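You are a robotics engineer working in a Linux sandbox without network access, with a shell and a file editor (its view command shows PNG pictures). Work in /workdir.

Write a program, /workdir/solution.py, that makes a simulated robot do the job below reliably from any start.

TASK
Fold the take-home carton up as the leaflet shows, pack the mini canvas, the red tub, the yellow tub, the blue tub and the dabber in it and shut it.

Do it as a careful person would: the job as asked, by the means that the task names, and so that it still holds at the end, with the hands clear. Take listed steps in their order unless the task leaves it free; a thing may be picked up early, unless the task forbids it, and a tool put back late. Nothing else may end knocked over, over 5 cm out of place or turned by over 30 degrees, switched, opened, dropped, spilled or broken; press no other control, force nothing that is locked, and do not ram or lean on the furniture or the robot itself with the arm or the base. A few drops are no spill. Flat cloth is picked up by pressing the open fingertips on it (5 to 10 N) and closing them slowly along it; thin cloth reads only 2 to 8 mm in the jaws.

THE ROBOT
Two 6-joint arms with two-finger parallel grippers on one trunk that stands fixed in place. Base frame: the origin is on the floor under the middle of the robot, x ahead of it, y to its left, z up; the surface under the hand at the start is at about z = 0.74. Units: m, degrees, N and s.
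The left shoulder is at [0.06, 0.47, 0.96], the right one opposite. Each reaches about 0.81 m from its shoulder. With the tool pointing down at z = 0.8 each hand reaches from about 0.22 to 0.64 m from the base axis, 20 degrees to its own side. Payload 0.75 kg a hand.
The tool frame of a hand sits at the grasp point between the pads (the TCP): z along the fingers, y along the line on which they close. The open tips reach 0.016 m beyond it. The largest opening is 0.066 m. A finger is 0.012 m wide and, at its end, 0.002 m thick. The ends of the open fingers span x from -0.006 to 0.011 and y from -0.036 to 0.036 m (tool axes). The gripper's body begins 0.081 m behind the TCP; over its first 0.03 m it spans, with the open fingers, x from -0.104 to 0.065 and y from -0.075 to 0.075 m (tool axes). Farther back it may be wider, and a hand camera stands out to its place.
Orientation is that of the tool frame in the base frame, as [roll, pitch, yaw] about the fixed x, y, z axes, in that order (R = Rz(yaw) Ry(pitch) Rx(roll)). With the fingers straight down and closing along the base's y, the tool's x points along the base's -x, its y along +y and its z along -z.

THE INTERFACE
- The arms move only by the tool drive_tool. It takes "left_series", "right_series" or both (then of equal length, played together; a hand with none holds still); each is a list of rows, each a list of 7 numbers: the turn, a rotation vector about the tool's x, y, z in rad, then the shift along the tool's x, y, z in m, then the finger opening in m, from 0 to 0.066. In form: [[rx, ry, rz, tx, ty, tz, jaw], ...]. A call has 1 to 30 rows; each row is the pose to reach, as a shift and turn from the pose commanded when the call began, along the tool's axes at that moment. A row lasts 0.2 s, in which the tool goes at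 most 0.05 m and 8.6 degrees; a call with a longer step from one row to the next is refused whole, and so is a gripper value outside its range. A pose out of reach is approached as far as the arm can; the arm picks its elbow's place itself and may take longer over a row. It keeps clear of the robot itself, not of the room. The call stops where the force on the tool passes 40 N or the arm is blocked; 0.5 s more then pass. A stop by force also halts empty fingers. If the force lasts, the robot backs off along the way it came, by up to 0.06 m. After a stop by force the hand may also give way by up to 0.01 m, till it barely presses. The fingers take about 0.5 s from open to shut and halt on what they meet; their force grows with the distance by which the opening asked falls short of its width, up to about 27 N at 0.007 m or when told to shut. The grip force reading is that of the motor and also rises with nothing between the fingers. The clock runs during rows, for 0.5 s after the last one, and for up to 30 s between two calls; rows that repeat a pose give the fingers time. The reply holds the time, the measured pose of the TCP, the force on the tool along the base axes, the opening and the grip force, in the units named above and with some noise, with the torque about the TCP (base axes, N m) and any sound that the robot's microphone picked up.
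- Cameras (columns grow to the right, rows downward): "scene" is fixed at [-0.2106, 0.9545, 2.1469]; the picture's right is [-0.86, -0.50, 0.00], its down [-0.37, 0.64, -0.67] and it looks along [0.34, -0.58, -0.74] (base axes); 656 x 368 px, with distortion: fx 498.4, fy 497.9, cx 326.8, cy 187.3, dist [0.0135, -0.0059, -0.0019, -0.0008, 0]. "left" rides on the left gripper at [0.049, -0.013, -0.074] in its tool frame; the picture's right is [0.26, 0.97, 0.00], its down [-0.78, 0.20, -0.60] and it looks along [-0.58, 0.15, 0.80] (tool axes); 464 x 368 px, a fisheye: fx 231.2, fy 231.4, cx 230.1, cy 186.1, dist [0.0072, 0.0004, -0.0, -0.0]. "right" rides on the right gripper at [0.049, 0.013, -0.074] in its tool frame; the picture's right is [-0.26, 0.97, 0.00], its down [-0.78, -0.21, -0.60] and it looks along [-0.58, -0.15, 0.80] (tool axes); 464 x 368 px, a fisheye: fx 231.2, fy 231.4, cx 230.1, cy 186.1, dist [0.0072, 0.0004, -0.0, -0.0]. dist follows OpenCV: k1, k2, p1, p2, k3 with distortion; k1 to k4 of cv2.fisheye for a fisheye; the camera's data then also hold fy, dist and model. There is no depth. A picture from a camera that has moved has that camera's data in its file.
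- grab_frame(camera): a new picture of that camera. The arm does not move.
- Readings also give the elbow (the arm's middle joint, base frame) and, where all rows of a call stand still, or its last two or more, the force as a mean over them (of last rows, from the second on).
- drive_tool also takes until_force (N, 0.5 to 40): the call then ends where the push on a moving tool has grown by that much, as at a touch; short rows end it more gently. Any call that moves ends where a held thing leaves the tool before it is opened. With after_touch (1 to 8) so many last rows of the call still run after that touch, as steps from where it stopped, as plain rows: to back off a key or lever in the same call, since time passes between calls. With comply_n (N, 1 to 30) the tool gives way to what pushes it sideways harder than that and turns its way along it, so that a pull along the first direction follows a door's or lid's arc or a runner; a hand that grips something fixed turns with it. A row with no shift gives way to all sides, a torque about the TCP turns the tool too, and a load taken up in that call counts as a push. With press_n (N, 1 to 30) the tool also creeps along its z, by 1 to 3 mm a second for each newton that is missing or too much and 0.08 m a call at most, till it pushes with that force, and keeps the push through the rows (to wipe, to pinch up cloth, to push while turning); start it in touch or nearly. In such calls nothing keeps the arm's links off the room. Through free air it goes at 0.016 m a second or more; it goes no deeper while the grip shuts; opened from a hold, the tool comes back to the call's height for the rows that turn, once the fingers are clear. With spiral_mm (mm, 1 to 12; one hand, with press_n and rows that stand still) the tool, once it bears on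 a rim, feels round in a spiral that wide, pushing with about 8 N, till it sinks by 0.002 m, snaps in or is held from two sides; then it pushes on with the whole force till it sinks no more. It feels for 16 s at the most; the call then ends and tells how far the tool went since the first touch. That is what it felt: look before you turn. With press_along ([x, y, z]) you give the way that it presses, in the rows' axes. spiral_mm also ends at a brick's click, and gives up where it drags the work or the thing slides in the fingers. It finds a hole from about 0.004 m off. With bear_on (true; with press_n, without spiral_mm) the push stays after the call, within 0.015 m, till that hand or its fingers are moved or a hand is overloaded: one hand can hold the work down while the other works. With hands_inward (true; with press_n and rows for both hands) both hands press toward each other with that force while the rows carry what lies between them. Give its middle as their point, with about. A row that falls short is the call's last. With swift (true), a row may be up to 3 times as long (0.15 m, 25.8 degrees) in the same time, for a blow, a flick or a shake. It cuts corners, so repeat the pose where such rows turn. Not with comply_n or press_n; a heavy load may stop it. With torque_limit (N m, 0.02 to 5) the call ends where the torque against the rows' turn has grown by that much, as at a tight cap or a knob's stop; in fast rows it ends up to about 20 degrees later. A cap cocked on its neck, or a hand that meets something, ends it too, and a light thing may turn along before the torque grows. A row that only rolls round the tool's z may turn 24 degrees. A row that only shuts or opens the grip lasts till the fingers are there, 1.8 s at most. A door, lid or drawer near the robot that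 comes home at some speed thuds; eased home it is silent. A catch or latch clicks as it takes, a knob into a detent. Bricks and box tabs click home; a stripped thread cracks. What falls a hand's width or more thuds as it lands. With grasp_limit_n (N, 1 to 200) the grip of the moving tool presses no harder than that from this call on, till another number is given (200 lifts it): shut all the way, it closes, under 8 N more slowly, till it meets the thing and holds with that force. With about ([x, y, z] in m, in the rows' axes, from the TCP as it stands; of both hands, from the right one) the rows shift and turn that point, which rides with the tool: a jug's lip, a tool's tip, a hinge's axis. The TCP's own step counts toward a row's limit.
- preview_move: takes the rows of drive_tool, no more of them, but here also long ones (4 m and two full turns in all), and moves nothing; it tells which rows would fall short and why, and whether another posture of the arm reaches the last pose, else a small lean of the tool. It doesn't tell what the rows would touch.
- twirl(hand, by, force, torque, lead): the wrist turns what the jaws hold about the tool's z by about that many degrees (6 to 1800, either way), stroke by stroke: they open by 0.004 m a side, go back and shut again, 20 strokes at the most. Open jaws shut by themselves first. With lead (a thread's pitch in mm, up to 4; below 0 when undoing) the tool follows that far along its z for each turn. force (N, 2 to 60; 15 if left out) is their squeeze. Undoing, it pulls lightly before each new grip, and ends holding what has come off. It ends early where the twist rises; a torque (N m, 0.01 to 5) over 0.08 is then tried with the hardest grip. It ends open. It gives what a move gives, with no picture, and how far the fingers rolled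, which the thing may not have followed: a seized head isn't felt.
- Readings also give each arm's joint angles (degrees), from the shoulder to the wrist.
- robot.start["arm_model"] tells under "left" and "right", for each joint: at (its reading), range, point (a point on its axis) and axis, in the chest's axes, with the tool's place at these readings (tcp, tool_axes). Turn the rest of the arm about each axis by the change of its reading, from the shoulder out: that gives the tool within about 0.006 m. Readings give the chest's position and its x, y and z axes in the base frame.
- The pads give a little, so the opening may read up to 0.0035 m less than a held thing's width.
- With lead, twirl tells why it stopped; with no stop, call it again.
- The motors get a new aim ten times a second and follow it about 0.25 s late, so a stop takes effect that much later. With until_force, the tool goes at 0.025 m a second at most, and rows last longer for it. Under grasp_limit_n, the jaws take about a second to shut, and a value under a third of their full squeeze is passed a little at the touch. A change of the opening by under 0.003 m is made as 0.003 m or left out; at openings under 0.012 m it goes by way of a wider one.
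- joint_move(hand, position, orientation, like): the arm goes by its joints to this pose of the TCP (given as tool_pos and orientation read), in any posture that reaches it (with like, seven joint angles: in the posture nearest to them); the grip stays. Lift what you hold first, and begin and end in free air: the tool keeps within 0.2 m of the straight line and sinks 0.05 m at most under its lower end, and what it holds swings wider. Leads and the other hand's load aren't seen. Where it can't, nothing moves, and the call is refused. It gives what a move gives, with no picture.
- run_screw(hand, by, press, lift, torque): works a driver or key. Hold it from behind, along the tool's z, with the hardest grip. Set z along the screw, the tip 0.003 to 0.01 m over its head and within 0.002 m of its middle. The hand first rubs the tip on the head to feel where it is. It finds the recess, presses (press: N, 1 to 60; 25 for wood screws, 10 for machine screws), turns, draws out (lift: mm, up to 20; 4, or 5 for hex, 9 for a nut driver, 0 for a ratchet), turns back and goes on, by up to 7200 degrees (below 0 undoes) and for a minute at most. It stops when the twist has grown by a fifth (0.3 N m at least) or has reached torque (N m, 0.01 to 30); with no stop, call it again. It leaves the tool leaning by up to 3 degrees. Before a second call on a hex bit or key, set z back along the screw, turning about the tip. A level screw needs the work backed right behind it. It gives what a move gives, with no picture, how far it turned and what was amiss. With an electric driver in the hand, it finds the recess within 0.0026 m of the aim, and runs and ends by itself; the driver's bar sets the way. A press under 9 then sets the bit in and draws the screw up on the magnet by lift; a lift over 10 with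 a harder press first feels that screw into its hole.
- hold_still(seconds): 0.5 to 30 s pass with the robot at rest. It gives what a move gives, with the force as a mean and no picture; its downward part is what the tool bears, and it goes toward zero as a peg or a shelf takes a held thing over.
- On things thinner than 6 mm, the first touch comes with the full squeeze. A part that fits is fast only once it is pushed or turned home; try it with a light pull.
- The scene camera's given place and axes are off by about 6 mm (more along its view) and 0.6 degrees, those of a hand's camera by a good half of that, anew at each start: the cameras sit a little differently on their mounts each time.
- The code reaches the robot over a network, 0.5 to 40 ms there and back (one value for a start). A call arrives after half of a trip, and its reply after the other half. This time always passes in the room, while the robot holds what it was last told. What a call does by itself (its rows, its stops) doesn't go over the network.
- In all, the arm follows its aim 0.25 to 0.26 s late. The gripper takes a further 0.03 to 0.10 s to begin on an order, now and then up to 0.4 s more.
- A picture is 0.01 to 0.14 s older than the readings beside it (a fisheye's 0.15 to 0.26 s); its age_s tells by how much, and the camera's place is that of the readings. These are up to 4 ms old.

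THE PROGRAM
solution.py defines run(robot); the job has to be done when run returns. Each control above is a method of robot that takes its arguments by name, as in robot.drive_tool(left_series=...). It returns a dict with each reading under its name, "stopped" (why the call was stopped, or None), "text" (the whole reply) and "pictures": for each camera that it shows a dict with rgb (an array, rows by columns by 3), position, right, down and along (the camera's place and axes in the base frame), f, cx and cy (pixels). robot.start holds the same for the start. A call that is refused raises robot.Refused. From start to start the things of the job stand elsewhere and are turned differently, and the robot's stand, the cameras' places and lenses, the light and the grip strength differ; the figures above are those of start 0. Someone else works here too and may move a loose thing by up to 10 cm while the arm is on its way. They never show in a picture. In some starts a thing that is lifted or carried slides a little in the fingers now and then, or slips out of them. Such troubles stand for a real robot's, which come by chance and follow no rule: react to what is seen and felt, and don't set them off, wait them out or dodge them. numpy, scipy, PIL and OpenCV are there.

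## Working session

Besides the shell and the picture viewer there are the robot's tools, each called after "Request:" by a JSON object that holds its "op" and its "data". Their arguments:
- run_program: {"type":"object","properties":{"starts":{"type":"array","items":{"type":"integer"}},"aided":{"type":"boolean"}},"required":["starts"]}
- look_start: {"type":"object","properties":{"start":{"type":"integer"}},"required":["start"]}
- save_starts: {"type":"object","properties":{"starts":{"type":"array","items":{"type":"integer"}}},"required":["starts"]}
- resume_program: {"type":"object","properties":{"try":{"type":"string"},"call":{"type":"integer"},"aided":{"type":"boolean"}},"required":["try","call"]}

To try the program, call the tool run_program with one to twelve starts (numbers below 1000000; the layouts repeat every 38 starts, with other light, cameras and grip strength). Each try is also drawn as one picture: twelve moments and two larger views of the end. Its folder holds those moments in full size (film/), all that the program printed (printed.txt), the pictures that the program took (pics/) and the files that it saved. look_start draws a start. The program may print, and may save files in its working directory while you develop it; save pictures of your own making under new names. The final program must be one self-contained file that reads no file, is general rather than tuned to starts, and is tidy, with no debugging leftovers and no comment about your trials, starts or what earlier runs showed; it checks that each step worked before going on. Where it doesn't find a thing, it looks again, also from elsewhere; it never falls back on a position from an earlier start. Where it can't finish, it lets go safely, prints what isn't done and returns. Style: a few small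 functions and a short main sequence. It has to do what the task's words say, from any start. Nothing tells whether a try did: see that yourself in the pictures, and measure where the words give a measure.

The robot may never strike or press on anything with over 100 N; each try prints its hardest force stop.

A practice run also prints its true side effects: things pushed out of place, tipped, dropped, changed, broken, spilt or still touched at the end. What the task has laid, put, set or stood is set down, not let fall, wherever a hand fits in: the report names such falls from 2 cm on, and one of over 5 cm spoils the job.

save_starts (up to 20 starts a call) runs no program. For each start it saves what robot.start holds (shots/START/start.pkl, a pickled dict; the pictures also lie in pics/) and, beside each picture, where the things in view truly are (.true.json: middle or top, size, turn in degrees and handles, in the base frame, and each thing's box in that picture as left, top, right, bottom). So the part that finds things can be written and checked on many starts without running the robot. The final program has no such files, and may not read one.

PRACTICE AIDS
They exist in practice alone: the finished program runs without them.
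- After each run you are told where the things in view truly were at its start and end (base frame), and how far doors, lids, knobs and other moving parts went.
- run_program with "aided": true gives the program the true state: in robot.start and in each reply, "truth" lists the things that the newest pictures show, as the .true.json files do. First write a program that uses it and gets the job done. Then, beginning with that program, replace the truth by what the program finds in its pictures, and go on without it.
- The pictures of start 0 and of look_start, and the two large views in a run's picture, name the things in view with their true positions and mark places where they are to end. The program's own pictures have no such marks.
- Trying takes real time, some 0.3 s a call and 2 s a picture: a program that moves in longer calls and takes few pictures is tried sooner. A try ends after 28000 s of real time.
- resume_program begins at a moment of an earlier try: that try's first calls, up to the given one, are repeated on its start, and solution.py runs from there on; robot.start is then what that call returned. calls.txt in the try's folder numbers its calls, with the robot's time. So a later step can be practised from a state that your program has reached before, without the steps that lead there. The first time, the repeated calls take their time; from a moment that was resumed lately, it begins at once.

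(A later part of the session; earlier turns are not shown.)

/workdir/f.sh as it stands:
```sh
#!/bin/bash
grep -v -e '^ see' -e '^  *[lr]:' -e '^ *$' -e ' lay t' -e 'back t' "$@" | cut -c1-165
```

```bash
cd /workdir; for f in geo1 cam0 model0 kin0 track0; do echo "#### $f"; cat dev/$f.py; done
```

```text
#### geo1
import itertools
import time
import cv2
import numpy as np
from scipy.spatial import ConvexHull
from scipy.spatial.transform import Rotation as Rot

HANDS = ('left', 'right')
def unit(v):
    v = np.asarray(v, float); return v / np.linalg.norm(v)
def rot(axis, deg): return cv2.Rodrigues(unit(axis) * np.radians(deg))[0]
def pose(R, p):
    T = np.eye(4); T[:3, :3] = R; T[:3, 3] = p; return T
def inv(T): return pose(T[:3, :3].T, -T[:3, :3].T @ T[:3, 3])
def apply(T, p): return np.asarray(p) @ T[:3, :3].T + T[:3, 3]
def aim(z, y):
    z = unit(z); y = unit(np.asarray(y, float) - z * np.dot(y, z)); return np.column_stack([np.cross(y, z), y, z])
def turn_between(A, B): return Rot.from_matrix(B[:3, :3] @ A[:3, :3].T).as_rotvec()
def sind(a): return np.sin(np.radians(a))
def cosd(a): return np.cos(np.radians(a))
#### cam0
class Cam:
    """A picture with its lens and its place (camera to base)."""
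    def __init__(s, pic):
        s.rgb = pic['rgb']; s.fish = pic.get('model') == 'fisheye'
        s.f = np.array([pic['f'], pic.get('fy', pic['f'])]); s.c = np.array([pic['cx'], pic['cy']])
        s.k = np.zeros(5); d = np.asarray(pic.get('dist', []), float); s.k[:len(d)] = d
        R = np.column_stack([pic['right'], pic['down'], pic['along']])
        s.T = pose(Rot.from_matrix(R).as_matrix(), pic['position'])
    def lens(s, q):
        q = np.asarray(q, float); k = s.k
        if s.fish:
            r = np.hypot(q[..., 0], q[..., 1]) + 1e-12; t = np.arctan2(r, q[..., 2]); t2 = t * t
            xy = q[..., :2] * (t * (1 + t2 * (k[0] + t2 * (k[1] + t2 * (k[2] + t2 * k[3])))) / r)[..., None]
        else:
            z = np.maximum(q[..., 2], 1e-3); x, y = q[..., 0] / z, q[..., 1] / z; r2 = np.minimum(x * x + y * y, 3)
            g = 1 + r2 * (k[0] + r2 * (k[1] + r2 * k[4]))
            xy = np.stack([x * g + 2 * k[2] * x * y + k[3] * (r2 + 2 * x * x), y * g + k[2] * (r2 + 2 * y * y) + 2 * k[3] * x * y], -1)
        return xy * s.f + s.c
    def project(s, p, T=None):
        return s.lens(apply(inv(s.T if T is None else T), p))
    def ray(s, uv):
        xy = (np.asarray(uv, float) - s.c) / s.f; g = xy.copy()
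        for _ in range(8):
            if s.fish:
                t = np.linalg.norm(g, axis=-1, keepdims=True) + 1e-12
                q = np.concatenate([g / t * np.sin(t), np.cos(t)], -1)
            else: q = np.concatenate([g, np.ones_like(g[..., :1])], -1)
            g = g + xy - (s.lens(q) - s.c) / s.f
        return q / np.linalg.norm(q, axis=-1, keepdims=True)
    def on_plane(s, uv, z, T=None):
        T = s.T if T is None else T; d = s.ray(uv) @ T[:3, :3].T
        return T[:3, 3] + d * ((z - T[2, 3]) / d[..., 2])[..., None]
#### model0
from scipy import ndimage
from scipy.spatial import ConvexHull
TABLE_Z = 0.74
CARD = 0.0028
def _mirror(half): return half + [(-u, v) for u, v in half[::-1]]
def _blank():
    """name: (parent, point on the crease, crease axis, outline), in mm on the flat blank."""
    P = {'base': (None, (0, 0), (1, 0), _mirror([(91.5, -96.5), (91.5, 96.5)])),
         'front': ('base', (0, -96.5), (-1, 0), _mirror([(93.6, -144.7), (93.6, -96.5)])),
         'top': ('front', (0, -144.7), (-1, 0), _mirror([(89.7, -151.5), (90, -144.7)])),
         'inner': ('top', (0, -151.5), (-1, 0), _mirror([(32.5, -196.1), (35, -199), (66, -199), (68.5, -196.1), (86.6, -196.1), (89.7, -151.5)])),
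         'back': ('base', (0, 96.5), (1, 0), _mirror([(92, 96.5), (92, 144.5)])),
         'lid': ('back', (0, 144.5), (1, 0), _mirror([(86.7, 144.5), (86.7, 327.7)])),
         'flap': ('lid', (0, 327.7), (1, 0), _mirror([(81.5, 327.7), (69.5, 366.4)]))}
    for n, s in (('L', -1), ('R', 1)):
        f = lambda pts: [(s * u, v) for u, v in pts][::s]
        P['side' + n] = ('base', (s * 91.5, 0), (0, -s), f([(91.5, -93.3), (140, -93.3), (140, 93.3), (91.5, 93.3)]))
        P['fear' + n] = ('side' + n, (0, -93.3), (-1, 0), f([(95.3, -152), (128, -152), (138.1, -133), (138.1, -93.3), (95.3, -93.3)]))
        P['bear' + n] = ('side' + n, (0, 93.3), (1, 0), f([(95.3, 93.3), (138.1, 93.3), (138.1, 128), (128, 147.1), (95.3, 147.1)]))
        P['wing' + n] = ('lid', (s * 86.7, 0), (0, -s), f([(86.7, 149.2), (97, 152.4), (107, 160.6), (117, 173.6), (127.3, 193), (127.3, 304.5), (86.7, 320.2)]))
    return {n: (p, np.array([*h, 0]) / 1000 + [0, 0, CARD / 2], np.array([*a, 0.]), np.array(o) / 1000) for n, (p, h, a, o) in P.items()}
PANELS = _blank()
SLOTS = [np.array([(s * 33, -92.1), (s * 69.5, -92.1), (s * 69.5, -87.3), (s * 33, -87.3)][::s]) / 1000 for s in (-1, 1)]

def fold(angles):
    """Each panel's place in the carton's frame at these crease angles."""
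    F = {'base': np.eye(4)}
    for n, (parent, h, axis, _) in PANELS.items():
        if parent:
            R = rot(axis, angles.get(n, 0.)); F[n] = F[parent] @ pose(R, h - R @ h)
    return F

def inside(poly, q):
    a, b = poly, np.roll(poly, -1, 0); x, y = q[:, :1], q[:, 1:2]
    cross = ((a[:, 1] > y) != (b[:, 1] > y)) & (x < (b[:, 0] - a[:, 0]) * (y - a[:, 1]) / (b[:, 1] - a[:, 1] + 1e-12) + a[:, 0])
    return cross.sum(1) % 2 == 1

def rim_points(step=0.004):
    """Points on the blank's cut outline: panel, place, outward normal."""
    out = []
    for n, (_, _, _, o) in PANELS.items():
        for a, b in zip(o, np.roll(o, -1, 0)):
            L = np.linalg.norm(b - a); d = (b - a) / L; k = int(L / step)
            for t in (np.arange(k) + .5) / max(k, 1):
                out.append((n, a + (b - a) * t, np.array([d[1], -d[0]])))
    names, p, nrm = (np.array(x) for x in zip(*out))
    gap = np.ones(len(p))
    for off in (0.006, 0.001):
        for _, _, _, o in PANELS.values(): gap[inside(o, p + off * nrm)] = off
    return names, p, nrm, gap
#### kin0
SHOULDER = {'left': np.array([0.06, 0.47, 0.96]), 'right': np.array([0.06, -0.47, 0.96])}
UPPER, KINK, FORE, HAND = np.hypot(0.3, 0.06), np.degrees(np.arctan(0.2)), 0.3, 0.1997
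X, Y, Z = np.eye(3)
TOOL = np.array([[0, 0, 1], [0, 1, 0], [-1, 0, 0.]])
def joints_of(h, reading):
    q = np.delete(np.array(reading[h + '_joint angles'], float), 2)
    return q * ([-1, 1, 1, -1, 1, -1] if h == 'left' else 1)
def chain(h, q):
    """Tool pose, and each joint's point and axis."""
    R0 = rot(Z, q[0]); s = SHOULDER[h]
    e = s + R0 @ rot(Y, q[1] + KINK) @ Z * UPPER
    R2 = R0 @ rot(Y, q[1] + q[2] - 90); w = e + R2[:, 0] * FORE
    R3 = R2 @ rot(X, q[3]); R5 = R3 @ rot(Y, q[4]) @ rot(X, q[5])
    return pose(R5 @ TOOL, w + R5[:, 0] * HAND), np.array([s, s, e, w, w, w]), np.array([Z, R0[:, 1], R0[:, 1], R2[:, 0], R3[:, 1], R5[:, 0]])
def solve(h, T, like=None):
    d = T[:3, 3] - HAND * T[:3, 2] - SHOULDER[h]; L = np.linalg.norm(d)
    q0 = np.degrees(np.arctan2(d[1], d[0]))
    bend = np.degrees(np.arccos(np.clip((L * L - UPPER ** 2 - FORE ** 2) / (2 * UPPER * FORE), -1, 1)))
    lean = np.degrees(np.arctan2(np.hypot(d[0], d[1]), d[2]) - np.arctan2(FORE * np.sin(np.radians(bend)), UPPER + FORE * np.cos(np.radians(bend))))
    q1, q2 = lean - KINK, bend + KINK
    M = (rot(Z, q0) @ rot(Y, q1 + q2 - 90)).T @ T[:3, :3] @ TOOL.T
    q4 = np.degrees(np.arccos(np.clip(M[0, 0], -1, 1))); q3 = np.degrees(np.arctan2(M[1, 0], -M[2, 0])); q5 = np.degrees(np.arctan2(M[0, 1], M[0, 2]))
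    q = np.array([q0, q1, q2, q3, q4, q5])
    if like is not None and like[4] < 0: q[3:] = (q3 + 360) % 360 - 180, -q4, (q5 + 360) % 360 - 180
    return q, L
#### track0
NAMES = list(PANELS)
HINGES = NAMES[1:]
def _lineage(n): return [] if n == 'base' else _lineage(PANELS[n][0]) + [n]
MOVED_BY = np.array([[j in _lineage(n) for j in HINGES] for n in NAMES])
def _edges(step=0.005):
    """Points along the panels' borders: panel, place, outward normal, and the panel creased on there (or -1)."""
    out = []
    for i, n in enumerate(NAMES):
        for o in [PANELS[n][3]] + ([s[::-1] for s in SLOTS] if n == 'base' else []):
            for a, b in zip(o, np.roll(o, -1, 0)):
                L = np.linalg.norm(b - a); m = np.array([(b - a)[1], -(b - a)[0]]) / L; k = round(L / step)
                for t in (np.arange(k) + .5) / max(k, 1):
                    p = a + (b - a) * t
                    near = [j for j, c in enumerate(NAMES) if j != i and inside(PANELS[c][3], (p + 0.0005 * m)[None])[0]]
                    if not near or near[0] > i:
                        out += [(i, (*p, z), (*m, 0), near[0] if near else -1) for z in (0, CARD)]
    return [np.array(c) for c in zip(*out)]
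E_PANEL, E_POINT, E_OUT, E_CREASE = _edges()
def _hull(o):
    v = o[ConvexHull(o).vertices]; d = np.roll(v, -1, 0) - v; m = np.c_[d[:, 1], -d[:, 0]] / np.linalg.norm(d, axis=1)[:, None]
    return m, (m * v).sum(1)
HULLS = [_hull(PANELS[n][3]) for n in NAMES]

def panel_hits(F, eye, points):
    """For each panel, where the line of sight to each point meets it (1 is at the point), or inf."""
    out = np.full((len(NAMES), len(points)), np.inf)
    for i, (m, c) in enumerate(HULLS):
        I = inv(F[i]); e = apply(I, eye); d = apply(I, points) - e
        for z in (0.0003, CARD - 0.0003):
            t = (z - e[2]) / np.where(abs(d[:, 2]) < 1e-9, 1e-9, d[:, 2])
            ok = (((e[:2] + d[:, :2] * t[:, None]) @ m.T - c).max(1) < -0.0003) & (t > 0)
            out[i] = np.minimum(out[i], np.where(ok, t, np.inf))
    return out

def turned(T, w, d):
    return pose(Rot.from_rotvec(w).as_matrix() @ T[:3, :3], T[:3, 3] + d)

class Belief:
    """A Kalman filter over the carton's pose, its crease angles and the errors of both arms."""
    CARTON, ANGLES, ARM = slice(0, 6), slice(6, 20), {'left': slice(20, 29), 'right': slice(29, 38)}
    def __init__(s, C):
        s.C0 = C; s.x = np.zeros(38)
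        arm = [*np.radians([.5, .6, .8, 2, 2, 2]), .002, .002, .002]
        s.P = np.diag(np.array([.002, .002, .05, .015, .015, .0002] + [.003] * 14 + arm * 2) ** 2)
    def carton(s, x=None):
        x = s.x if x is None else x; return turned(s.C0, x[:3], x[3:6])
    def angles(s): return dict(zip(HINGES, np.degrees(s.x[s.ANGLES])))
    def frames(s, x=None):
        x = s.x if x is None else x; F = fold(dict(zip(HINGES, np.degrees(x[s.ANGLES])))); C = s.carton(x)
        return np.array([C @ F[n] for n in NAMES])
    def reset(s, i, value, sd):
        s.x[i] = value; s.P[i, :] = s.P[:, i] = 0; s.P[i, i] = sd ** 2
    def expect(s, name, deg, sd): s.reset(6 + HINGES.index(name), np.radians(deg), np.radians(sd))
    def loosen(s, part, sd): s.P[part, part] += np.diag(np.square(sd))
    def shaken(s, shift, turn, tilt=0.):
        """The carton may have slid, turned and tipped by about this much (m, degrees)."""
        s.C0 = s.carton(); s.x[:6] = 0
        s.loosen(s.CARTON, [*np.radians([tilt, tilt, turn]), shift, shift, np.radians(tilt) * .08])
    def level(s):
        C = s.carton(); s.C0 = pose(rot(Z, np.degrees(np.arctan2(C[1, 0], C[0, 0]))), [*C[:2, 3], TABLE_Z]); s.x[:6] = 0
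        for i, sd in ((0, .002), (1, .002), (5, .0002)): s.reset(i, 0, sd)
    @staticmethod
    def arm_jacobian(h, q):
        T, P, A = chain(h, q)
        return np.block([[A.T, np.zeros((3, 3))], [np.cross(A, T[:3, 3] - P).T, np.eye(3)]])
    def true_tool(s, h, T, q, x=None, sign=1):
        e = sign * s.arm_jacobian(h, q) @ (s.x if x is None else x)[s.ARM[h]]; return turned(T, e[:3], e[3:])

    def sight(s, cam, h, T, q, mount, x):
        """The edges in view: pixel, normal, kind, and the normal shift's derivative by the state."""
        F = s.frames(x); tool = s.true_tool(h, T, q, x); eye = tool @ mount
        R = F[E_PANEL, :3, :3]; top = E_POINT[:, 2] > 0; crease = E_CREASE >= 0
        bend = np.where(crease, x[5 + E_CREASE], 0)
        local = E_POINT - E_OUT * (top * np.tan(np.clip(bend, 0, 2.1) / 2) * CARD / 2)[:, None]
        p = np.einsum('nij,nj->ni', R, local) + F[E_PANEL, :3, 3]; m = np.einsum('nij,nj->ni', R, E_OUT)
        up = R[:, :, 2] * np.where(top, 1, -1)[:, None]; v = eye[:3, 3] - p; far = np.linalg.norm(v, axis=1)
        face, cut = (up * v).sum(1) / far > 0.05, (m * v).sum(1) / far > 0.05
        uv = cam.project(p, eye); H, W = cam.rgb.shape[:2]
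        k = np.flatnonzero((face | cut & ~crease) & (uv > 3).all(1) & (uv < [W - 4, H - 4]).all(1) & (p[:, 2] > TABLE_Z - .02))
        hits = panel_hits(F, eye[:3, 3], p[k]); col = np.arange(len(k))
        hits[E_PANEL[k], col] = np.inf; hits[np.where(crease[k], E_CREASE[k], E_PANEL[k]), col] = np.inf
        first = hits.min(0); keep = first > 1 - 0.0005 / far[k]; k = k[keep]; backed = np.isfinite(first[keep])
        p, uv, face, cut, crease = p[k], uv[k], face[k], cut[k], crease[k]
        D = np.stack([(cam.project(p + 1e-4 * e, eye) - uv) / 1e-4 for e in np.eye(3)], -1)
        t = np.einsum('nij,nj->ni', D, np.cross(up[k], m[k])); size = np.linalg.norm(t, axis=1); t /= size[:, None]
        n = np.c_[t[:, 1], -t[:, 0]]; g = np.einsum('ni,nij->nj', n, D)
        flip = np.sign((g * np.where(face[:, None], m[k], up[k])).sum(1))[:, None]; n, g = n * flip, g * flip
        kind = np.where(crease, np.where(abs(bend[k]) < .45, 3, 2), np.where(face, np.where(cut | ~backed, 0, 2), 1))
        band = np.where(cut, abs((g * up[k]).sum(1)) * CARD, 0)
        J = np.zeros((len(k), 38)); J[:, :3] = np.cross(p - F[0, :3, 3], g); J[:, 3:6] = g
        for j, name in enumerate(HINGES):
            J[:, 6 + j] = MOVED_BY[E_PANEL[k], j] * (np.cross(p - apply(F[j + 1], PANELS[name][1]), g) @ (F[j + 1, :3, :3] @ PANELS[name][2]))
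        J[:, s.ARM[h]] = -np.c_[np.cross(p - tool[:3, 3], g), g] @ s.arm_jacobian(h, q)
        weight = np.clip(size * 0.005 / 4, 0, 1) * np.where((kind == 1) & (band < 2.5), 0, 1) * np.array([1, .5, .5, .25])[kind]
        k2 = weight > 0
        return uv[k2], n[k2], kind[k2], J[k2], weight[k2], E_PANEL[k][k2]

    @staticmethod
    def profiles(grey, blind, uv, n, kind, reach):
        """How strongly the picture shows each edge at each shift along its normal."""
        d = np.arange(-reach - 2, reach + 2.1, 0.5 if reach < 8 else 1.); step = round(1 / (d[1] - d[0]))
        def sample(img, side, border):
            w = (uv[:, None] + n[:, None] * d[None, :, None] + side * n[:, None, ::-1] * [1, -1]).astype(np.float32)
            return cv2.remap(img, w[..., 0], w[..., 1], cv2.INTER_LINEAR, borderValue=border)
        g = sum(sample(grey, a, 0) for a in (-2, 0, 2)) / 3; a = 2 * step; mid = g[:, a:-a]
        fall = g[:, step:-3 * step] - g[:, 3 * step:-step]
        e = np.choose(kind[:, None], [fall, -fall, 1.5 * abs(fall), 3 * (np.minimum(g[:, :-2 * a], g[:, 2 * a:]) - mid)])
        hidden = sample(blind, 0, 1)[:, a:-a] > 0
        return d[a:-a], np.where(hidden, 0, np.clip(e, 0, None)), hidden[:, hidden.shape[1] // 2]

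    def update(s, pic, h, T, q, mount):
        """Fits the model to a hand camera's picture. Returns the share of edges found, for each panel and in all."""
        cam = Cam(pic); view = (cam, h, T, q, mount)
        light = np.percentile(cam.rgb[..., 0], 90)
        blind = cv2.dilate(cv2.morphologyEx((cam.rgb.max(2) < 0.36 * light).astype(np.uint8), cv2.MORPH_OPEN, np.ones((6, 6))), np.ones((7, 7))).astype(np.float32)
        log = np.log(cam.rgb[..., 0].astype(np.float32) + 0.25 * light)
        x = s.x.copy(); info = np.linalg.inv(s.P); P = s.P
        for round_, keep in enumerate((1, .6, .35, .2, .12, .07, .04, 0, 0)):
            uv, n, kind, J, weight, panel = s.sight(*view, x)
            if len(uv) < 15: return {}, 0.
            sd = np.clip(keep * np.sqrt(((J @ s.P) * J).sum(1)), 0, 20) + 0.8
            reach = int(min(40, 2.5 * np.percentile(sd, 90)))
            d, e, hidden = s.profiles(cv2.GaussianBlur(log, (0, 0), 0.6 + reach / 25), blind, uv, n, kind, reach)
            peak = (e >= np.roll(e, 1, 1)) & (e > np.roll(e, -1, 1)); peak[:, [0, -1]] = False
            like = peak * np.clip((e - 0.012) / 0.08, 0, 1) * (1 + e)
            lo, hi = np.roll(e, 1, 1), np.roll(e, -1, 1)
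            at = d + (d[1] - d[0]) * np.clip((hi - lo) / (2 * (2 * e - lo - hi) + 1e-6), -.5, .5)
            dx = np.zeros(38)
            for _ in range(4):
                w = like * np.exp(-0.5 * ((at - (J @ dx)[:, None]) / sd[:, None]) ** 2)
                total = w.sum(1); r = (w * at).sum(1) / (total + 1e-9)
                w = weight * ~hidden * total / (total + 0.15) / (2 * sd) ** 2
                A = J.T @ (J * w[:, None]) + info
                dx = np.linalg.solve(A, J.T @ (w * r) - info @ (x - s.x))
            x += dx
        found = (total > 0.2) * weight * ~hidden; seen = weight * ~hidden * (kind < 2)
        share = {n: ((found * (kind < 2))[panel == i].sum(), seen[panel == i].sum()) for i, n in enumerate(NAMES)}
        s.debug = (uv, n, kind, hidden, total, r)
        s.fit = x, np.linalg.inv(A)
        return share, (found * (kind < 2)).sum() / (seen.sum() + 5)
    def accept(s): s.x, s.P = s.fit[0], (s.fit[1] + s.fit[1].T) / 2
```

```bash
cd /workdir; for f in rig2 lab1 j1 k1; do echo "#### $f"; cat dev/$f.py; done
```

```text
#### rig2
def finger_outline(gap):
    pts, tan = [], []
    for s in (-1, 1):
        d = np.linspace(2, 50, 20); pts.append(np.c_[-1.18 - .346 * d, s * (gap * 500 + .03 + .092 * d), 16 - d]); tan.append(np.tile([-.346 * s, .092, -s], (20, 1)))
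        k = np.linspace(.2, .8, 6); pts.append(np.c_[-1.18 + 9.75 * k, s * (gap * 500 + .03) + 0 * k, 16 + 0 * k]); tan.append(np.tile([-s, 0, 0], (6, 1)))
        d = np.linspace(2, 35, 20); pts.append(np.c_[8.57 + .209 * d, s * (gap * 500 + 2.2 + .406 * d), 16 - d]); tan.append(np.tile([-.209 * s, -.406, s], (20, 1)))
    return np.vstack(pts) / 1000, np.vstack(tan)
def fit_mount(c, M0, gap):
    p, t3 = finger_outline(gap); x = np.zeros(6); prior = np.array([.0035] * 3 + [.005] * 3)
    M = lambda x: pose(Rot.from_rotvec(x[3:]).as_matrix() @ M0[:3, :3], M0[:3, 3] + x[:3])
    for W in [25, 15, 8, 4, 3, 2]:
        uv = c.project(p, M(x)); t = c.project(p + t3 * 1e-4, M(x)) - uv; t /= np.linalg.norm(t, axis=1)[:, None]; n = -np.c_[t[:, 1], -t[:, 0]]
        g = cv2.GaussianBlur(np.minimum(c.rgb.max(2), 255 if W < 5 else 110).astype(np.float32), (0, 0), 0.7)
        s = np.arange(-W - 1, W + 1.01, .5); q = (uv[:, None] + n[:, None] * s[None, :, None]).astype(np.float32)
        pr = cv2.remap(g, q[..., 0], q[..., 1], cv2.INTER_LINEAR); e0 = np.clip(pr[:, 2:] - pr[:, :-2], 0, None); e = e0 * (pr[:, 1:-1] < 170); s = s[1:-1]
        j = (e * np.exp(-.5 * (s / W) ** 2)).argmax(1); w = (e0 * (abs(np.arange(len(s)) - j[:, None]) <= 3)) ** 2
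        tgt = uv + n * ((w * s).sum(1) / (w.sum(1) + 1e-9))[:, None]; ok = e.max(1) > 5
        f = lambda x: ((c.project(p, M(x)) - tgt) * n).sum(1)
        for _ in range(6):
            r = f(x); J = np.stack([(f(x + 1e-5 * e) - r) / 1e-5 for e in np.eye(6)], 1)
            sg = max(.5, W / 4); w = ok / (1 + (r / sg) ** 2) / sg ** 2
            x = x - np.linalg.solve(J.T @ (J * w[:, None]) + np.diag(prior ** -2), J.T @ (w * r) + x / prior ** 2)
    return M(x)

STIFFNESS = np.radians([58, 175, 150, 60, 37, 10])
FRICTION = np.array([.2, .85, .5, .6, .35, .75])
SAG = np.array([0, -.25, .1, 0, 0, 0])
OPEN = 0.066

def between(A, B, t):
    return turned(A, turn_between(A, B) * t, (B - A)[:3, 3] * t)

class Upset(Exception):
    """A step did not go as planned."""

class Arm:
    """One arm's readings and commands."""
    def __init__(s, name, reply):
        s.name = name; s.take(reply)
        s.jaw = OPEN; s.restart()
    def take(s, r):
        h = s.name
        s.read = pose(Rot.from_euler('xyz', r[h + '_orientation'], degrees=True).as_matrix(), r[h + '_tool_pos'])
        s.q = joints_of(h, r); s.force = np.array(r[h + '_wrist_force']); s.gap = r[h + '_finger_gap']; s.grip = r[h + '_grasp_force']
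    def restart(s):
        s.command = s.goal = s.read; s.aimed = s.q; s.slack = np.zeros(6); s.trim = np.zeros(6); s.push = np.zeros(3)
    def catch_up(s, share=1., most=2):
        """Adds to the next commands what the arm has fallen short by."""
        J = Belief.arm_jacobian(s.name, s.q)[:, :6] * np.array([.1, .1, .1, 1, 1, 1])[:, None]
        short = np.degrees(np.linalg.solve(J.T @ J + 1e-4 * np.eye(6), J.T @ np.r_[.1 * turn_between(s.read, s.goal), (s.goal - s.read)[:3, 3]]))
        s.trim += np.clip(share * short, -most, most); s.aimed = s.aimed - short
    def order(s, T, push):
        """The pose to command so that the soft arm comes to T while it pushes with this force."""
        q = solve(s.name, T, s.aimed)[0]
        s.slack = np.clip(s.slack + (q - s.aimed) / 0.3, -1, 1); s.aimed = q; s.goal = T; s.push = push
        J = Belief.arm_jacobian(s.name, q)[:, :6]
        e = J @ np.radians(s.slack * FRICTION + SAG + s.trim + J[3:].T @ push / STIFFNESS)
        return turned(T, e[:3], e[3:])

class Rig:
    def __init__(s, robot):
        s.robot = robot; s.arm = {h: Arm(h, robot.start) for h in HANDS}; s.last = robot.start; s.belief = None
        s.mount = {}
        for h, a in s.arm.items():
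            cam = Cam(robot.start['pictures'][h]); s.mount[h] = fit_mount(cam, inv(a.read) @ cam.T, a.gap)
    def take(s, reply):
        s.last = reply
        for h, a in s.arm.items():
            q, F = a.q, a.force; a.take(reply); moved = abs(a.q - q).max(); load = np.linalg.norm(a.force - F) * (moved > 0.15)
            sd = np.radians(abs(a.q - q) * .006 + np.array([.05, .05, .07, .2, .2, .2]) * (min(moved / 3, 1) + load / 15))
            if s.belief: s.belief.loosen(Belief.ARM[h], [*sd, *[min(moved, 30) * 2e-5] * 3])
    def tool(s, h): return s.belief.true_tool(h, s.arm[h].read, s.arm[h].q)
    def wanted(s, h): return s.belief.true_tool(h, s.arm[h].goal, s.arm[h].aimed)
    def as_read(s, h, T, like):
        return s.belief.true_tool(h, T, solve(h, T, like)[0], sign=-1)
    def drive(s, plans, step=0.03, turn=7., **options):
        """plans: for each hand a list of (true pose, opening, push), of equal lengths; passes through them in even rows."""
        knots = {h: [(s.arm[h].goal, s.arm[h].jaw, s.arm[h].push)] + [(s.as_read(h, T, s.arm[h].aimed), j, np.array(f, float)) for T, j, f in P] for h, P in plans.items()}
        rows = {h: [] for h in plans}
        for k in range(len(next(iter(plans.values())))):
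            ends = {h: P[k:k + 2] for h, P in knots.items()}
            n = max(max(np.linalg.norm((b[0] - a[0])[:3, 3]) / step, np.degrees(np.linalg.norm(turn_between(a[0], b[0]))) / turn) for a, b in ends.values())
            n = max(1, int(np.ceil(n)))
            for t in np.arange(1, n + 1) / n:
                for h, (a, b) in ends.items():
                    rows[h].append((s.arm[h].order(between(a[0], b[0], t), a[2] + (b[2] - a[2]) * t), a[1] + (b[1] - a[1]) * t))
        s.send(rows, **options)
    def send(s, rows, **options):
        limit = 3 if options.get('swift') else 1; even = {h: [] for h in rows}
        for k in range(len(next(iter(rows.values())))):
            ends = {h: (r[k - 1][0] if k else s.arm[h].command, *r[k]) for h, r in rows.items()}
            n = int(max(max(np.linalg.norm((b - a)[:3, 3]) / .049, np.linalg.norm(turn_between(a, b)) / .148) for a, b, _ in ends.values()) / limit) + 1
            for h, (a, b, jaw) in ends.items(): even[h] += [(between(a, b, (i + 1) / n), jaw) for i in range(n)]
        for k in range(0, len(next(iter(even.values()))), 30):
            series = {}
            for h, r in even.items():
                a = s.arm[h]; local = [(inv(a.command) @ T, jaw) for T, jaw in r[k:k + 30]]
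                series[h + '_series'] = [[float(v) for v in (*Rot.from_matrix(D[:3, :3]).as_rotvec(), *D[:3, 3], np.clip(jaw, 0, OPEN))] for D, jaw in local]
                a.command, a.jaw = r[k:k + 30][-1]
            s.take(s.robot.drive_tool(**series, **options))
            if s.last['stopped']:
                for h, a in s.arm.items():
                    if h in rows or np.linalg.norm(a.force) < 12 < np.linalg.norm(a.push): a.restart()
                raise Upset(s.last['stopped'])
    def travel(s, goals, jaws=None):
        """Up, across and down through free air."""
        for h in HANDS:
            near = h not in goals and any(room(h, s.wanted(h), [], [balls(k, T)]) < 25 for k, T in goals.items())
            if near and not s.arm[h].push.any(): goals = {**goals, h: PARK[h]}
        starts = {h: s.wanted(h) for h in goals}; card = np.einsum('nij,nj->ni', s.belief.frames()[E_PANEL, :3], np.c_[E_POINT, np.ones(len(E_POINT))])
        def above(h, T):
            line = np.linspace(apply(starts[h], TIP), apply(goals[h], TIP), 12); near = np.linalg.norm(card[:, None, :2] - line[:, :2], axis=2).min(1) < 0.07
            return raised(T, max(0, card[near, 2].max(initial=0.795) + 0.035 - apply(T, TIP)[2]) * 1000)
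        far = any(np.linalg.norm((T - starts[h])[:2, 3]) > 0.02 or np.linalg.norm(turn_between(T, starts[h])) > 0.6 for h, T in goals.items())
        s.swing(*([{h: above(h, T) for h, T in poses.items()} for poses in (starts, goals)] if far else []), goals, jaws=jaws)
    def go(s, h, T=None, jaw=None, push=(0, 0, 0), **options):
        return s.drive({h: [(s.wanted(h) if T is None else T, s.arm[h].jaw if jaw is None else jaw, push)]}, **options)
    def swing(s, *stops, jaws=None):
        """Quick moves through free air, turning as the joints would."""
        plans = {h: [] for h in stops[0]}; last = {h: s.wanted(h) for h in plans}
        for k, goals in enumerate(stops):
            ends = {h: (last[h], T, solve(h, last[h])[0], solve(h, T)[0]) for h, T in goals.items()}; last = goals
            n = int(np.ceil(max(max(abs(q1 - q0).max() / 18, np.linalg.norm((B - A)[:3, 3]) / .07, np.linalg.norm(turn_between(A, B)) / .3) for A, B, q0, q1 in ends.values()) - 0.05))
            for h, (A, B, q0, q1) in ends.items():
                s.arm[h].trim[:] = 0; jaw = (jaws or {}).get(h, s.arm[h].jaw) if k or len(stops) == 1 else s.arm[h].jaw
                plans[h] += [(pose((chain(h, q0 + (q1 - q0) * t)[0] if t < 1 else B)[:3, :3], (A + (B - A) * t)[:3, 3]), jaw, (0, 0, 0)) for t in np.arange(1, n + 1) / max(n, 1)]
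        if any(plans.values()): s.drive(plans, step=.1, turn=22, swift=True)
    def settle(s, goals, within=0.001, tries=2):
        """Brings hands that are in free air exactly to these poses."""
        for _ in range(tries):
            plans = {}
            for h, T in goals.items():
                a = s.arm[h]; now = s.tool(h)
                if np.linalg.norm(apply(T, TIP) - apply(now, TIP)) < within and np.linalg.norm(turn_between(now, T)) < 15 * within: continue
                a.catch_up(); plans[h] = [(T, a.jaw, a.push)]
            if not plans: return
            s.drive(plans)
    def look(s, h):
        time.sleep(0.25)
        reply = s.robot.grab_frame(camera=h); pic = reply['pictures'][h]; a = s.arm[h]
        if h + '_tool_pos' in reply: s.take(reply)
        share, found = s.belief.update(pic, h, a.read, a.q, s.mount[h])
        if found > 0.5: s.belief.accept()
        return pic, share, found

TIP = np.array([0.0037, 0, 0.016])
def tip(side=0, gap=0.): return TIP + [0, side * gap / 2, 0]
#### lab1
import builtins, pickle
np.set_printoptions(suppress=True,linewidth=200)
SIM=globals().get('SIM')
if not SIM:
    _LOG=open('log.txt','w')
    def print(*a): builtins.print(*a,file=_LOG); _LOG.flush()
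NICE={'left side':'sideL','right side':'sideR','left front ear':'fearL','right front ear':'fearR','left back ear':'bearL','right back ear':'bearR','front wall':'front','wall top':'top','inner wall':'inner','back wall':'back','lid':'lid','lid flap':'flap','left lid wing':'wingL','right lid wing':'wingR'}
class Lab(Rig):
    def __init__(s,robot):
        s.truth={}; s.log=[]; s.moves=[]; s.fresh=set(); super().__init__(robot); s.note(robot.start)
        t=s.truth['carton']; s.belief=Belief(pose(rot(Z,t['yaw']),[*t['centre'][:2],TABLE_Z])); s.aid()
    def note(s,r):
        if r.get('truth'): s.fresh=set()
        for t in r.get('truth') or []:
            n=t['name'].replace('take-home ','').replace('carton ',''); n=NICE.get(n,n); s.truth[n]=t; s.fresh.add(n)
    def take(s,r):
        super().take(r); s.note(r)
        extra=[l for l in r['text'].split('\n') if l and not l.startswith(('left_','right_','clock','chest','stops so far','left joints','right joints'))]
        if extra or r['stopped']:
            m=' '.join(extra or [r['stopped']]).replace(', approached as far as the arm can','').replace('(the readings are from after the stop)','').replace('the commanded pose is now the measured one','')[:150]; key=''.join(c for c in m if c.isalpha())
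            if key!=s.__dict__.get('moan'): print('   !!',s.robot.n,m)
            s.moan=key
    def aid(s,sd=1.):
        """Takes the carton's place and angles from the truth."""
        B=s.belief
        if 'carton' in s.fresh:
            t=s.truth['carton']; B.C0=pose(rot(Z,t['yaw']),[*t['centre'][:2],TABLE_Z]); k=np.radians(t['tilt']+.15)
            for i,d in enumerate([k,k,.006,.0005,.0005,k*.08]): B.reset(i,0,d)
        for n in HINGES:
            if n in s.fresh: B.expect(n,s.truth[n]['now'],sd)
    def see(s,h,tag='',aid=True):
        if aid and not SIM: s.note(s.robot.grab_frame(camera=h)) if False else None
        if aid: s.aid()
        before=pickle.dumps(s.belief); pic,share,found=s.look(h); a=s.arm[h]
        if aid and found>.5: pass
        if not SIM: s.log.append(dict(tag=tag,cam=h,pic=pic,read=a.read,q=a.q,mount=s.mount[h],truth={n:s.truth[n] for n in s.fresh},belief=before,n=s.robot.n)); pickle.dump(s.log.pop(),open('log.pkl','ab'))
        J=Belief.arm_jacobian(h,a.q); e=J@s.belief.x[Belief.ARM[h]]
        msg=f' see {h} {tag} {found:.2f} err {np.degrees(e[:3]).round(1)} {(e[3:]*1000).round(1)}'
        if SIM: msg+=f' off by {((apply(inv(s.belief.carton())@s.tool(h),TIP)-apply(inv(SIM.body("base"))@SIM.body(h),TIP))*1000).round(1)}'
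        print(msg)
    def pick(s,*opts):
        s.rng=s.__dict__.get('rng') or np.random.default_rng(int(s.mount['left'][0,3]*1e7)); return [o[s.rng.integers(len(o))] for o in opts]
    def snap(s,cam,tag=''):
        r=s.robot.grab_frame(camera=cam); s.note(r)
        if not SIM: s.log.append(dict(tag=tag,cam=cam,pic=r['pictures'][cam],truth={n:s.truth[n] for n in s.fresh},n=s.robot.n,**(dict(read=s.arm[cam].read,q=s.arm[cam].q,mount=s.mount[cam]) if cam in HANDS else {}))); pickle.dump(s.log.pop(),open('log.pkl','ab'))
    def state(s,tag,*hands,view=None):
        t=s.truth['carton']; C=pose(rot(Z,t['yaw']),[*t['centre'][:2],TABLE_Z]); out=f"#{s.robot.n} {tag} t={s.last['clock']:.1f}"
        said=s.__dict__.setdefault('said',{})
        for h in hands:
            a=s.arm[h]
            if h!=hands[0]: out+=f' | hold {np.linalg.norm(a.force):.0f}'; continue
            out+=f" | {h[0]} {(apply(inv(C)@s.tool(h),TIP)*1000).round(0)} e{(C[:3,:3].T@(a.read-a.goal)[:3,3]*1000).round(0)} F{(C[:3,:3].T@a.force).round(0)} gap {a.gap*1000:.1f}/{a.grip:.0f}"
        out+=' | '+' '.join(f"{n}={s.truth[n]['now']:.0f}" for n in HINGES if n in s.fresh and abs(s.truth[n]['now']-said.get(n,0))>1.6)+f" | {t['centre']} {t['yaw']} {t['tilt']}"
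        said.update({n:s.truth[n]['now'] for n in HINGES if n in s.fresh and abs(s.truth[n]['now']-said.get(n,0))>1.6})
        print(out.replace('. ',' ').replace('.]',']').replace('  ',' ').replace('[ ','['))
        if SIM:
            print('      ',' '.join(w for w in SIM.touch().split() if not (len(hands)>1 and w.startswith(hands[1][0]+':') and ('>base' in w or '>lid' in w))),*[f'q{h[0]}{s.arm[h].q.round(0).astype(int).tolist()}' for h in hands if abs(s.arm[h].q[4])<15 or s.arm[h].q[1]>64 or abs(s.arm[h].q[[3,5]]).max()>165],SIM.hits or ''); SIM.hits={}
            if view is not False and not OPT.get('noview'): SIM.view(**{**VIEW,**OPT.get('view',{}),**(view or {})},tag=tag)
VIEW=dict(az=-100,el=15,width=.45)
class Counted:
    """Counts calls and keeps the rig's state before each, for resuming."""
    def __init__(s,robot,n=0): s._r=robot; s.n=n; s.start=robot.start; s.Refused=robot.Refused; s.rig=None; s.states={}
    def keep(s):
        if s.rig: s.states[s.n]=pickle.dumps(_plain(s.rig))
    def save(s): pickle.dump(s.states,open('states.pkl','wb'))
    def __getattr__(s,name):
        def call(**kw):
            s.n+=1; return getattr(s._r,name)(**kw)
        return call
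def _plain(g):
    d={k:v for k,v in g.__dict__.items() if k not in('robot','log','arm','belief','last')}
    d['last']={k:v for k,v in g.last.items() if k!='pictures'}; d['arm']={h:a.__dict__ for h,a in g.arm.items()}
    d['belief']={k:v for k,v in g.belief.__dict__.items() if k not in('debug','fit')}
    return d
Belief.__reduce__=lambda s:(dict,([(k,v) for k,v in s.__dict__.items() if k not in('debug','fit')],))
def _revive(cls,d): o=cls.__new__(cls); o.__dict__.update(d); return o
def mark(g,tag):
    g.robot.keep(); print(f'== mark {g.robot.n} {tag}')
    if not SIM: g.robot.save()
def run(robot):
    st=globals().get('RESUME'); r=Counted(robot,st[0] if st else 0)
    if st and st[1]:
        d=pickle.loads(st[1]); g=_revive(Lab,d); g.arm={h:_revive(Arm,a) for h,a in d['arm'].items()}; g.belief=_revive(Belief,d['belief']); g.robot=r; g.log=[]
    elif st:
        g=Lab.__new__(Lab); g.truth={}; g.log=[]; g.fresh=set(); g.robot=r; g.arm={h:Arm(h,robot.start) for h in HANDS}; g.last=robot.start; g.mount={h:np.array(m) for h,m in st[2].items()}
        g.note(r.grab_frame(camera='scene')); g.belief=Belief(np.eye(4)); g.aid()
    else: g=Lab(r)
    r.rig=g
    try: main(g)
    except Exception:
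        import traceback; print(traceback.format_exc())
    mark(g,'end'); return g
#### j1
def retreat(rig):
    """Lets go and lifts both hands after a step has gone wrong."""
    for _ in range(3):
        try:
            jaw = {h: max(a.jaw, 0.025 * (a.gap > 0.0015)) for h, a in rig.arm.items()}
            for a in rig.arm.values(): a.restart()
            return rig.drive({h: [(raised(rig.tool(h), mm), jaw[h], STILL) for mm in (0, 0, 15, max(15, 1000 * (0.87 - rig.tool(h)[2, 3])))] for h in HANDS})
        except Upset: pass

def place(g, spot, tol=.02):
    for _ in range(2):
        C = g.belief.carton()
        if np.hypot(*(C[:2, 3] - spot)) < tol and abs(C[1, 0]) < .12: break
        (carry if max(g.belief.angles()[n] for n in ('sideL', 'sideR')) > 55 else slide)(g, pose(np.eye(3), [*spot, TABLE_Z])); g.aid(); mark(g, 'placed')

#                hand, along, (holder's along, inside), top
FLAPS = dict(sideR=('right', [-60, -40], ([40, 20, 60, 0], 91), 148), sideL=('right', [-40, -60, -20], ([40, 20, 60, 0], 91), 148),
             wingR=('left', [255, 270, 235], ([180, 200, 160], 100), 168), wingL=('left', [255, 270, 235], ([180, 200, 160], 100), 168),
             flap=('left', [0, -30, 30], ([0, -20, 20], 145), 168))

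def start_flap(g, name):
    f, sh = g.pick((4.5, 6.5), (.2, .7))
    if name == 'sideR': tip_up(g, name, 'sideL', 'right', [-30, -50, -10], (name, [75, 55], -16), 37, sh, f)
    if name == 'sideL': rock(g, name, 'sideR', 'right', [-55, -35], (name, [75, 55], -16))
    if name == 'wingL': tip_up(g, name, 'wingR', 'left', [270, 250, 290], (name, [185, 200], -14), 37, sh, f)
    if name == 'wingR': rock(g, name, 'wingL', 'left', [275, 255], (name, [185, 200], -14))
    if name == 'flap': rock(g, name, 'wingL', 'right', [210, 230], (name, [0, 20, -20], -18), 35, 0)

def stand(g, name, tried):
    hand, alongs, hold, top = FLAPS[name]; angle = g.belief.angles()[name]
    if angle < 2.5 and tried % 4 < 3: start_flap(g, name)
    elif angle < 38: scoop(g, name, hand, alongs, (name, hold[0], hold[1] + 12))
    else: lay(g, name, hand, alongs, top, (name, *hold))

def main(g):
    A = lambda n: g.belief.angles()[n]
    def do(tag, done, op, at, tries=3, tol=.025):
        for k in range(tries):
            if done() or tag in g.done: break
            try: place(g, at, tol); op(k)
            except Upset as why: print('UPSET', tag, why); retreat(g); g.snap('right'); g.aid(); g.snap('left')
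            g.aid(); mark(g, tag)
        assert done() or tag in g.done, tag
        g.done.add(tag); print('DONE', tag, g.last['clock'])
        if OPT.get('upto') == tag: raise KeyboardInterrupt
    TRAY, LID, SHUT = (.40, -.09), (.385, -.17), (.385, -.08)
    try:
        if not hasattr(g, 'done'): 
            g.done = set()
            for x, y, z in ((.28, .2, 1.02), (.32, .40, .98)):
                g.swing({h: pose(aim(-Z, Y), [x, y * k, z]) for h, k in (('left', 1), ('right', -1))}); time.sleep(.3)
                for c in HANDS if SIM else (*HANDS, 'scene'): g.snap(c, 'survey')
            g.swing(PARK)
        if A('inner') < 75:
            for n in ('sideR', 'sideL'): do(n, lambda: A(n) > 80, lambda k: stand(g, n, k), TRAY, 8, .018)
            for n in ('fearR', 'fearL', 'bearR', 'bearL'): do(n, lambda: A(n) > 65, lambda k: fold_ear(g, n, 'right' if n[0] == 'f' else 'left'), TRAY)
            do('lip', lambda: A('front') > 6, lambda k: rock(g, 'front', 'sideL', 'left', [45, 20], ('front', [0, 20, -20], -22), 38, .4), TRAY)
            OPT['log'] = 1
            do('front', lambda: A('inner') > 75 and A('top') > 78, lambda k: roll_front(g, 'right'), (.41, -.10), 3, .03)
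        OPT['log'] = OPT.get('wl', 0)
        for n in ('wingL', 'wingR', 'flap'): do(n, lambda: A(n) > 76, lambda k: stand(g, n, k), LID, 8)
        OPT['log'] = 1
        do('back', lambda: A('back') > 30, lambda k: raise_back(g, lift_lid(g)), SHUT, 2)
        shut(g); mark(g, 'shut')
        g.robot.hold_still(seconds=3); g.swing(PARK); SIM or g.snap('scene'); g.snap('left'); g.snap('right'); g.state('end', 'left')
    except KeyboardInterrupt: pass
#### k1
def main(g):
    OPT['log'] = 1
    if not hasattr(g, 'done'): g.swing(PARK)
    for n in ('bearR', 'bearL'):
        if g.belief.angles()[n] < 87: fold_ear(g, n, 'left'); g.aid(); mark(g, n)
    if g.belief.angles()['back'] < 30: raise_back(g, lift_lid(g)); g.aid(); mark(g, 'back')
    shut(g); mark(g, 'shut')
    g.robot.hold_still(seconds=3); g.swing(PARK); SIM or g.snap('scene'); g.snap('left'); g.snap('right'); g.state('end', 'left')
```

```bash
cd /workdir; ls runs | tail -20; ./f.sh runs/034*/log.txt | tail -60; ls runs/034*; cat runs/034*/printed.txt | tail -40
```

```text
030_start11
030_start15
030_start18
030_start8
031_start1
031_start10
031_start15
031_start18
031_start8
032_start1
032_start10
032_start11
032_start14
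032_start15
032_start18
032_start8
032_start9
033_start8
034_start8
035_start8
 stance sideR right along -55.98 lean 0 tilt 0 side -1 score 14.8 comfort 21 room 32
 stance sideR left along 93.3 lean -42 tilt -15 side 1 score -4.9 comfort 5 room 2 [43, 43, 43, 44, 45, 48] [4, 3, 2, 8, 13, 23] [43, 39, 31, 18, 13, 13] [-33, 57, 6
 stance sideR right along -55.98 lean 0 tilt 0 side 1 score 13.4 comfort 22 room 34
 stance sideR left along 93.3 lean -30 tilt 0 side 1 score 2.1 comfort 10 room 26
 stance sideR right along -55.98 lean 0 tilt 0 side 1 score 13.4 comfort 22 room 34
  bears 7.0 reads [-8. -5. 24.]
#459 bearR t=507.4 | l [75 67 25] e[-3 -1 0] F[-10 10  3] gap 35.2/0 | hold 30 | bearR=134 | [0.39, -0.083, 0.741] 1.0 0
#461 pinch t=508.6 | l [87 59 23] e[-3 1 -2] F[-6 5 3] gap 11.0/0 | hold 25 | bearR=171 | [0.389, -0.083, 0.741] 1.0 0
#463 pinch t=509.6 | l [88 59 23] e[-2 1 -2] F[-9 8 3] gap 7.0/23 | hold 25 | | [0.389, -0.083, 0.741] 1.0 0
#466 eared t=511.1 | l [79 112 63] e[-4 3 -3] F[1 0 -4] gap 52.0/0 | | [0.389, -0.083, 0.741] 1.0 0
== mark 467 bearR
 stance sideL right along -55.98 lean 0 tilt 0 side -1 score 14.7 comfort 17 room 34
 stance sideL left along 93.3 lean 18 tilt -15 side -1 score 5.2 comfort 9 room 16
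 stance sideL right along -74.64 lean -15 tilt 0 side -1 score 12.6 comfort 14 room 34
  bears 4.0 reads [-6. -7. 25.]
#476 bearL t=522.0 | l [-80 69 19] e[-4 -2 -0] F[-2 10 2] gap 38.0/0 | hold 27 | bearL=140 | [0.382, -0.101, 0.741] 2.0 0
#478 pinch t=523.0 | l [-87 61 21] e[3 3 -2] F[-3 10 2] gap 18.5/0 | hold 27 | bearL=167 | [0.382, -0.101, 0.741] 2.0 0
#480 pinch t=524.0 | l [-88 60 21] e[2 3 -2] F[-1 6 4] gap 12.0/13 | hold 28 | bearL=172 | [0.382, -0.101, 0.742] 2.0 0
#483 eared t=525.6 | l [-82 115 59] e[0 4 1] F[4 -9 -4] gap 51.0/0 | | [0.382, -0.101, 0.741] 2.0 0
== mark 484 bearL
 stance sideL right along -30 lean -30 tilt 0 side -1 score 7.2 comfort 19 room 17
 stance wingL left along 190 lean 15 tilt 0 side -1 score 12.9 comfort 15 room 38
 stance sideL right along -30 lean -30 tilt 0 side -1 score 7.2 comfort 19 room 17
  bears 7.7 reads [-10.  -8.  22.]
#493 grip t=537.0 | l [-89 188 20] e[-1 3 -2] F[-1 1 4] gap 2.0/19 | hold 25 | wingL=84 | [0.385, -0.097, 0.741] 2.0 0
#495 lid t=540.2 | l [-90 166 61] e[-1 -2 4] F[5 -11 -4] gap 2.5/10 | hold 24 | back=26 lid=4 | [0.386, -0.097, 0.741] 2.0 0
#497 t=542.0 | l [-99 148 105] e[-5 0 3] F[-0 1 -3] gap 30.5/0 | hold 24 | back=10 lid=-2 | [0.386, -0.097, 0.741] 2.0 0
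#498 lifted t=542.0 | l [-98 148 105] e[-5 0 3] F[-0 1 -3] gap 30.5/0 | | [0.386, -0.097, 0.741] 2.0 0
 stance back left along 0 lean 0 tilt 0 side 1 score 11.2 comfort 23 room 24
#504 raise t=549.1 | l [-9 194 187] e[-3 3 -2] F[-8 5 -1] gap 0.0/26 | hold 22 | lid=11 | [0.389, -0.099, 0.741] 1.0 0
#506 raise t=551.3 | l [-2 112 69] e[3 -0 -2] F[1 0 3] gap 0.0/26 | hold 21 | back=77 lid=5 | [0.389, -0.098, 0.741] 1.0 0
#508 raise t=552.5 | l [-5 97 48] e[1 -3 12] F[-12 19 17] gap 0.0/26 | hold 19 | back=91 lid=0 bearL=106 bearR=106 | [0.389, -0.099, 0.741] 0.0 0
#510 t=556.1 | l [-19 331 207] e[-5 2 4] F[0 0 -6] gap 0.0/26 | hold 23 | bearL=92 bearR=91 | [0.389, -0.099, 0.741] 0.0 0
#511 raised t=556.1 | l [-19 331 207] e[-5 2 4] F[0 0 -6] gap 0.0/26 | | [0.389, -0.099, 0.741] 0.0 0
== mark 512 back
 stance front right along 0 lean 0 tilt 0 side -1 score 13.7 comfort 24 room 55
 stance back left along 0 lean 0 tilt 0 side 1 score 12.4 comfort 22 room 26
#524 shut t=569.4 | l [-3 250 145] e[-3 1 0] F[-2 0 -6] gap 0.0/26 | hold 4 | back=46 | [0.389, -0.096, 0.741] 1.0 0
#526 shut t=571.3 | l [-3 135 195] e[-0 0 -3] F[-7 6 1] gap 0.0/25 | hold 5 | back=76 lid=5 | [0.39, -0.096, 0.742] 0.0 0
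#528 shut t=573.1 | l [-3 85 130] e[-1 -1 -2] F[-7 8 2] gap 0.0/26 | hold 9 | back=90 lid=8 | [0.39, -0.096, 0.742] 0.0 0
#530 shut t=574.4 | l [4 49 111] e[3 3 -3] F[-5 9 2] gap 0.0/26 | hold 8 | lid=38 | [0.388, -0.096, 0.741] 1.0 0
#532 shut t=575.9 | l [4 29 87] e[4 3 -1] F[-6 8 3] gap 0.0/26 | hold 7 | lid=62 wingL=88 | [0.389, -0.096, 0.741] 1.0 0
#534 shut t=577.0 | l [3 25 74] e[3 3 -2] F[-6 8 3] gap 0.0/26 | hold 7 | lid=72 | [0.389, -0.096, 0.741] 1.0 0
#536 lower t=578.3 | l [3 23 69] e[3 2 -3] F[-7 10 4] gap 0.0/26 | hold 6 | lid=76 | [0.389, -0.096, 0.741] 1.0 0
== mark 536 over
#538 tuck t=580.2 | r [-2 -86 70] e[-0 0 -1] F[-5 -4 3] gap 0.0/8 | hold 10 | flap=102 | [0.389, -0.096, 0.741] 1.0 0
#540 tuck t=581.5 | r [-2 -86 61] e[-0 1 -2] F[-3 -2 4] gap 0.0/9 | hold 14 | lid=80 flap=107 | [0.389, -0.096, 0.741] 1.0 0
#542 tuck t=582.7 | r [-4 -110  69] e[-2 -1 0] F[6 2 -6] gap 0.0/9 | hold 11 | flap=95 | [0.389, -0.096, 0.741] 1.0 0
#544 press t=584.4 | r [0 -80 94] e[-1 -2 -3] F[-6 -4 1] gap 0.0/9 | hold 12 | lid=92 flap=91 | [0.387, -0.095, 0.741] 1.0 0
#546 press t=585.4 | r [-3 -79 46] e[-3 -2 -6] F[1 -1 6] gap 0.0/9 | hold 11 | | [0.387, -0.096, 0.741] 1.0 0
#548 press t=586.3 | r [-2 -79 45] e[-3 -1 -6] F[-2 -2 15] gap 0.0/8 | hold 10 | | [0.387, -0.096, 0.741] 1.0 0
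#550 press t=587.1 | r [-2 -78 45] e[-3 -1 -6] F[-1 -2 22] gap 0.0/9 | hold 10 | | [0.387, -0.096, 0.741] 1.0 0
== mark 550 pressed
#552 left off t=589.0 | l [2 155 128] e[0 -2 5] F[7 -6 -2] gap 0.0/25 | | [0.387, -0.096, 0.741] 1.0 0
#554 right off t=590.7 | r [-1 -128 114] e[-2 0 2] F[6 3 -4] gap 0.0/9 | back=51 lid=55 bearL=88 bearR=89 | [0.385, -0.098, 0.741] 1.0 0
== mark 554 shut
#559 end t=595.6 | l [-55 430 176] e[-4 1 3] F[5 -3 -0] gap 0.0/26 | | [0.385, -0.098, 0.741] 1.0 0
== mark 559 end
calls.txt
film
film.png
log.pkl
log.txt
pics
printed.txt
solution.py
states.pkl
```

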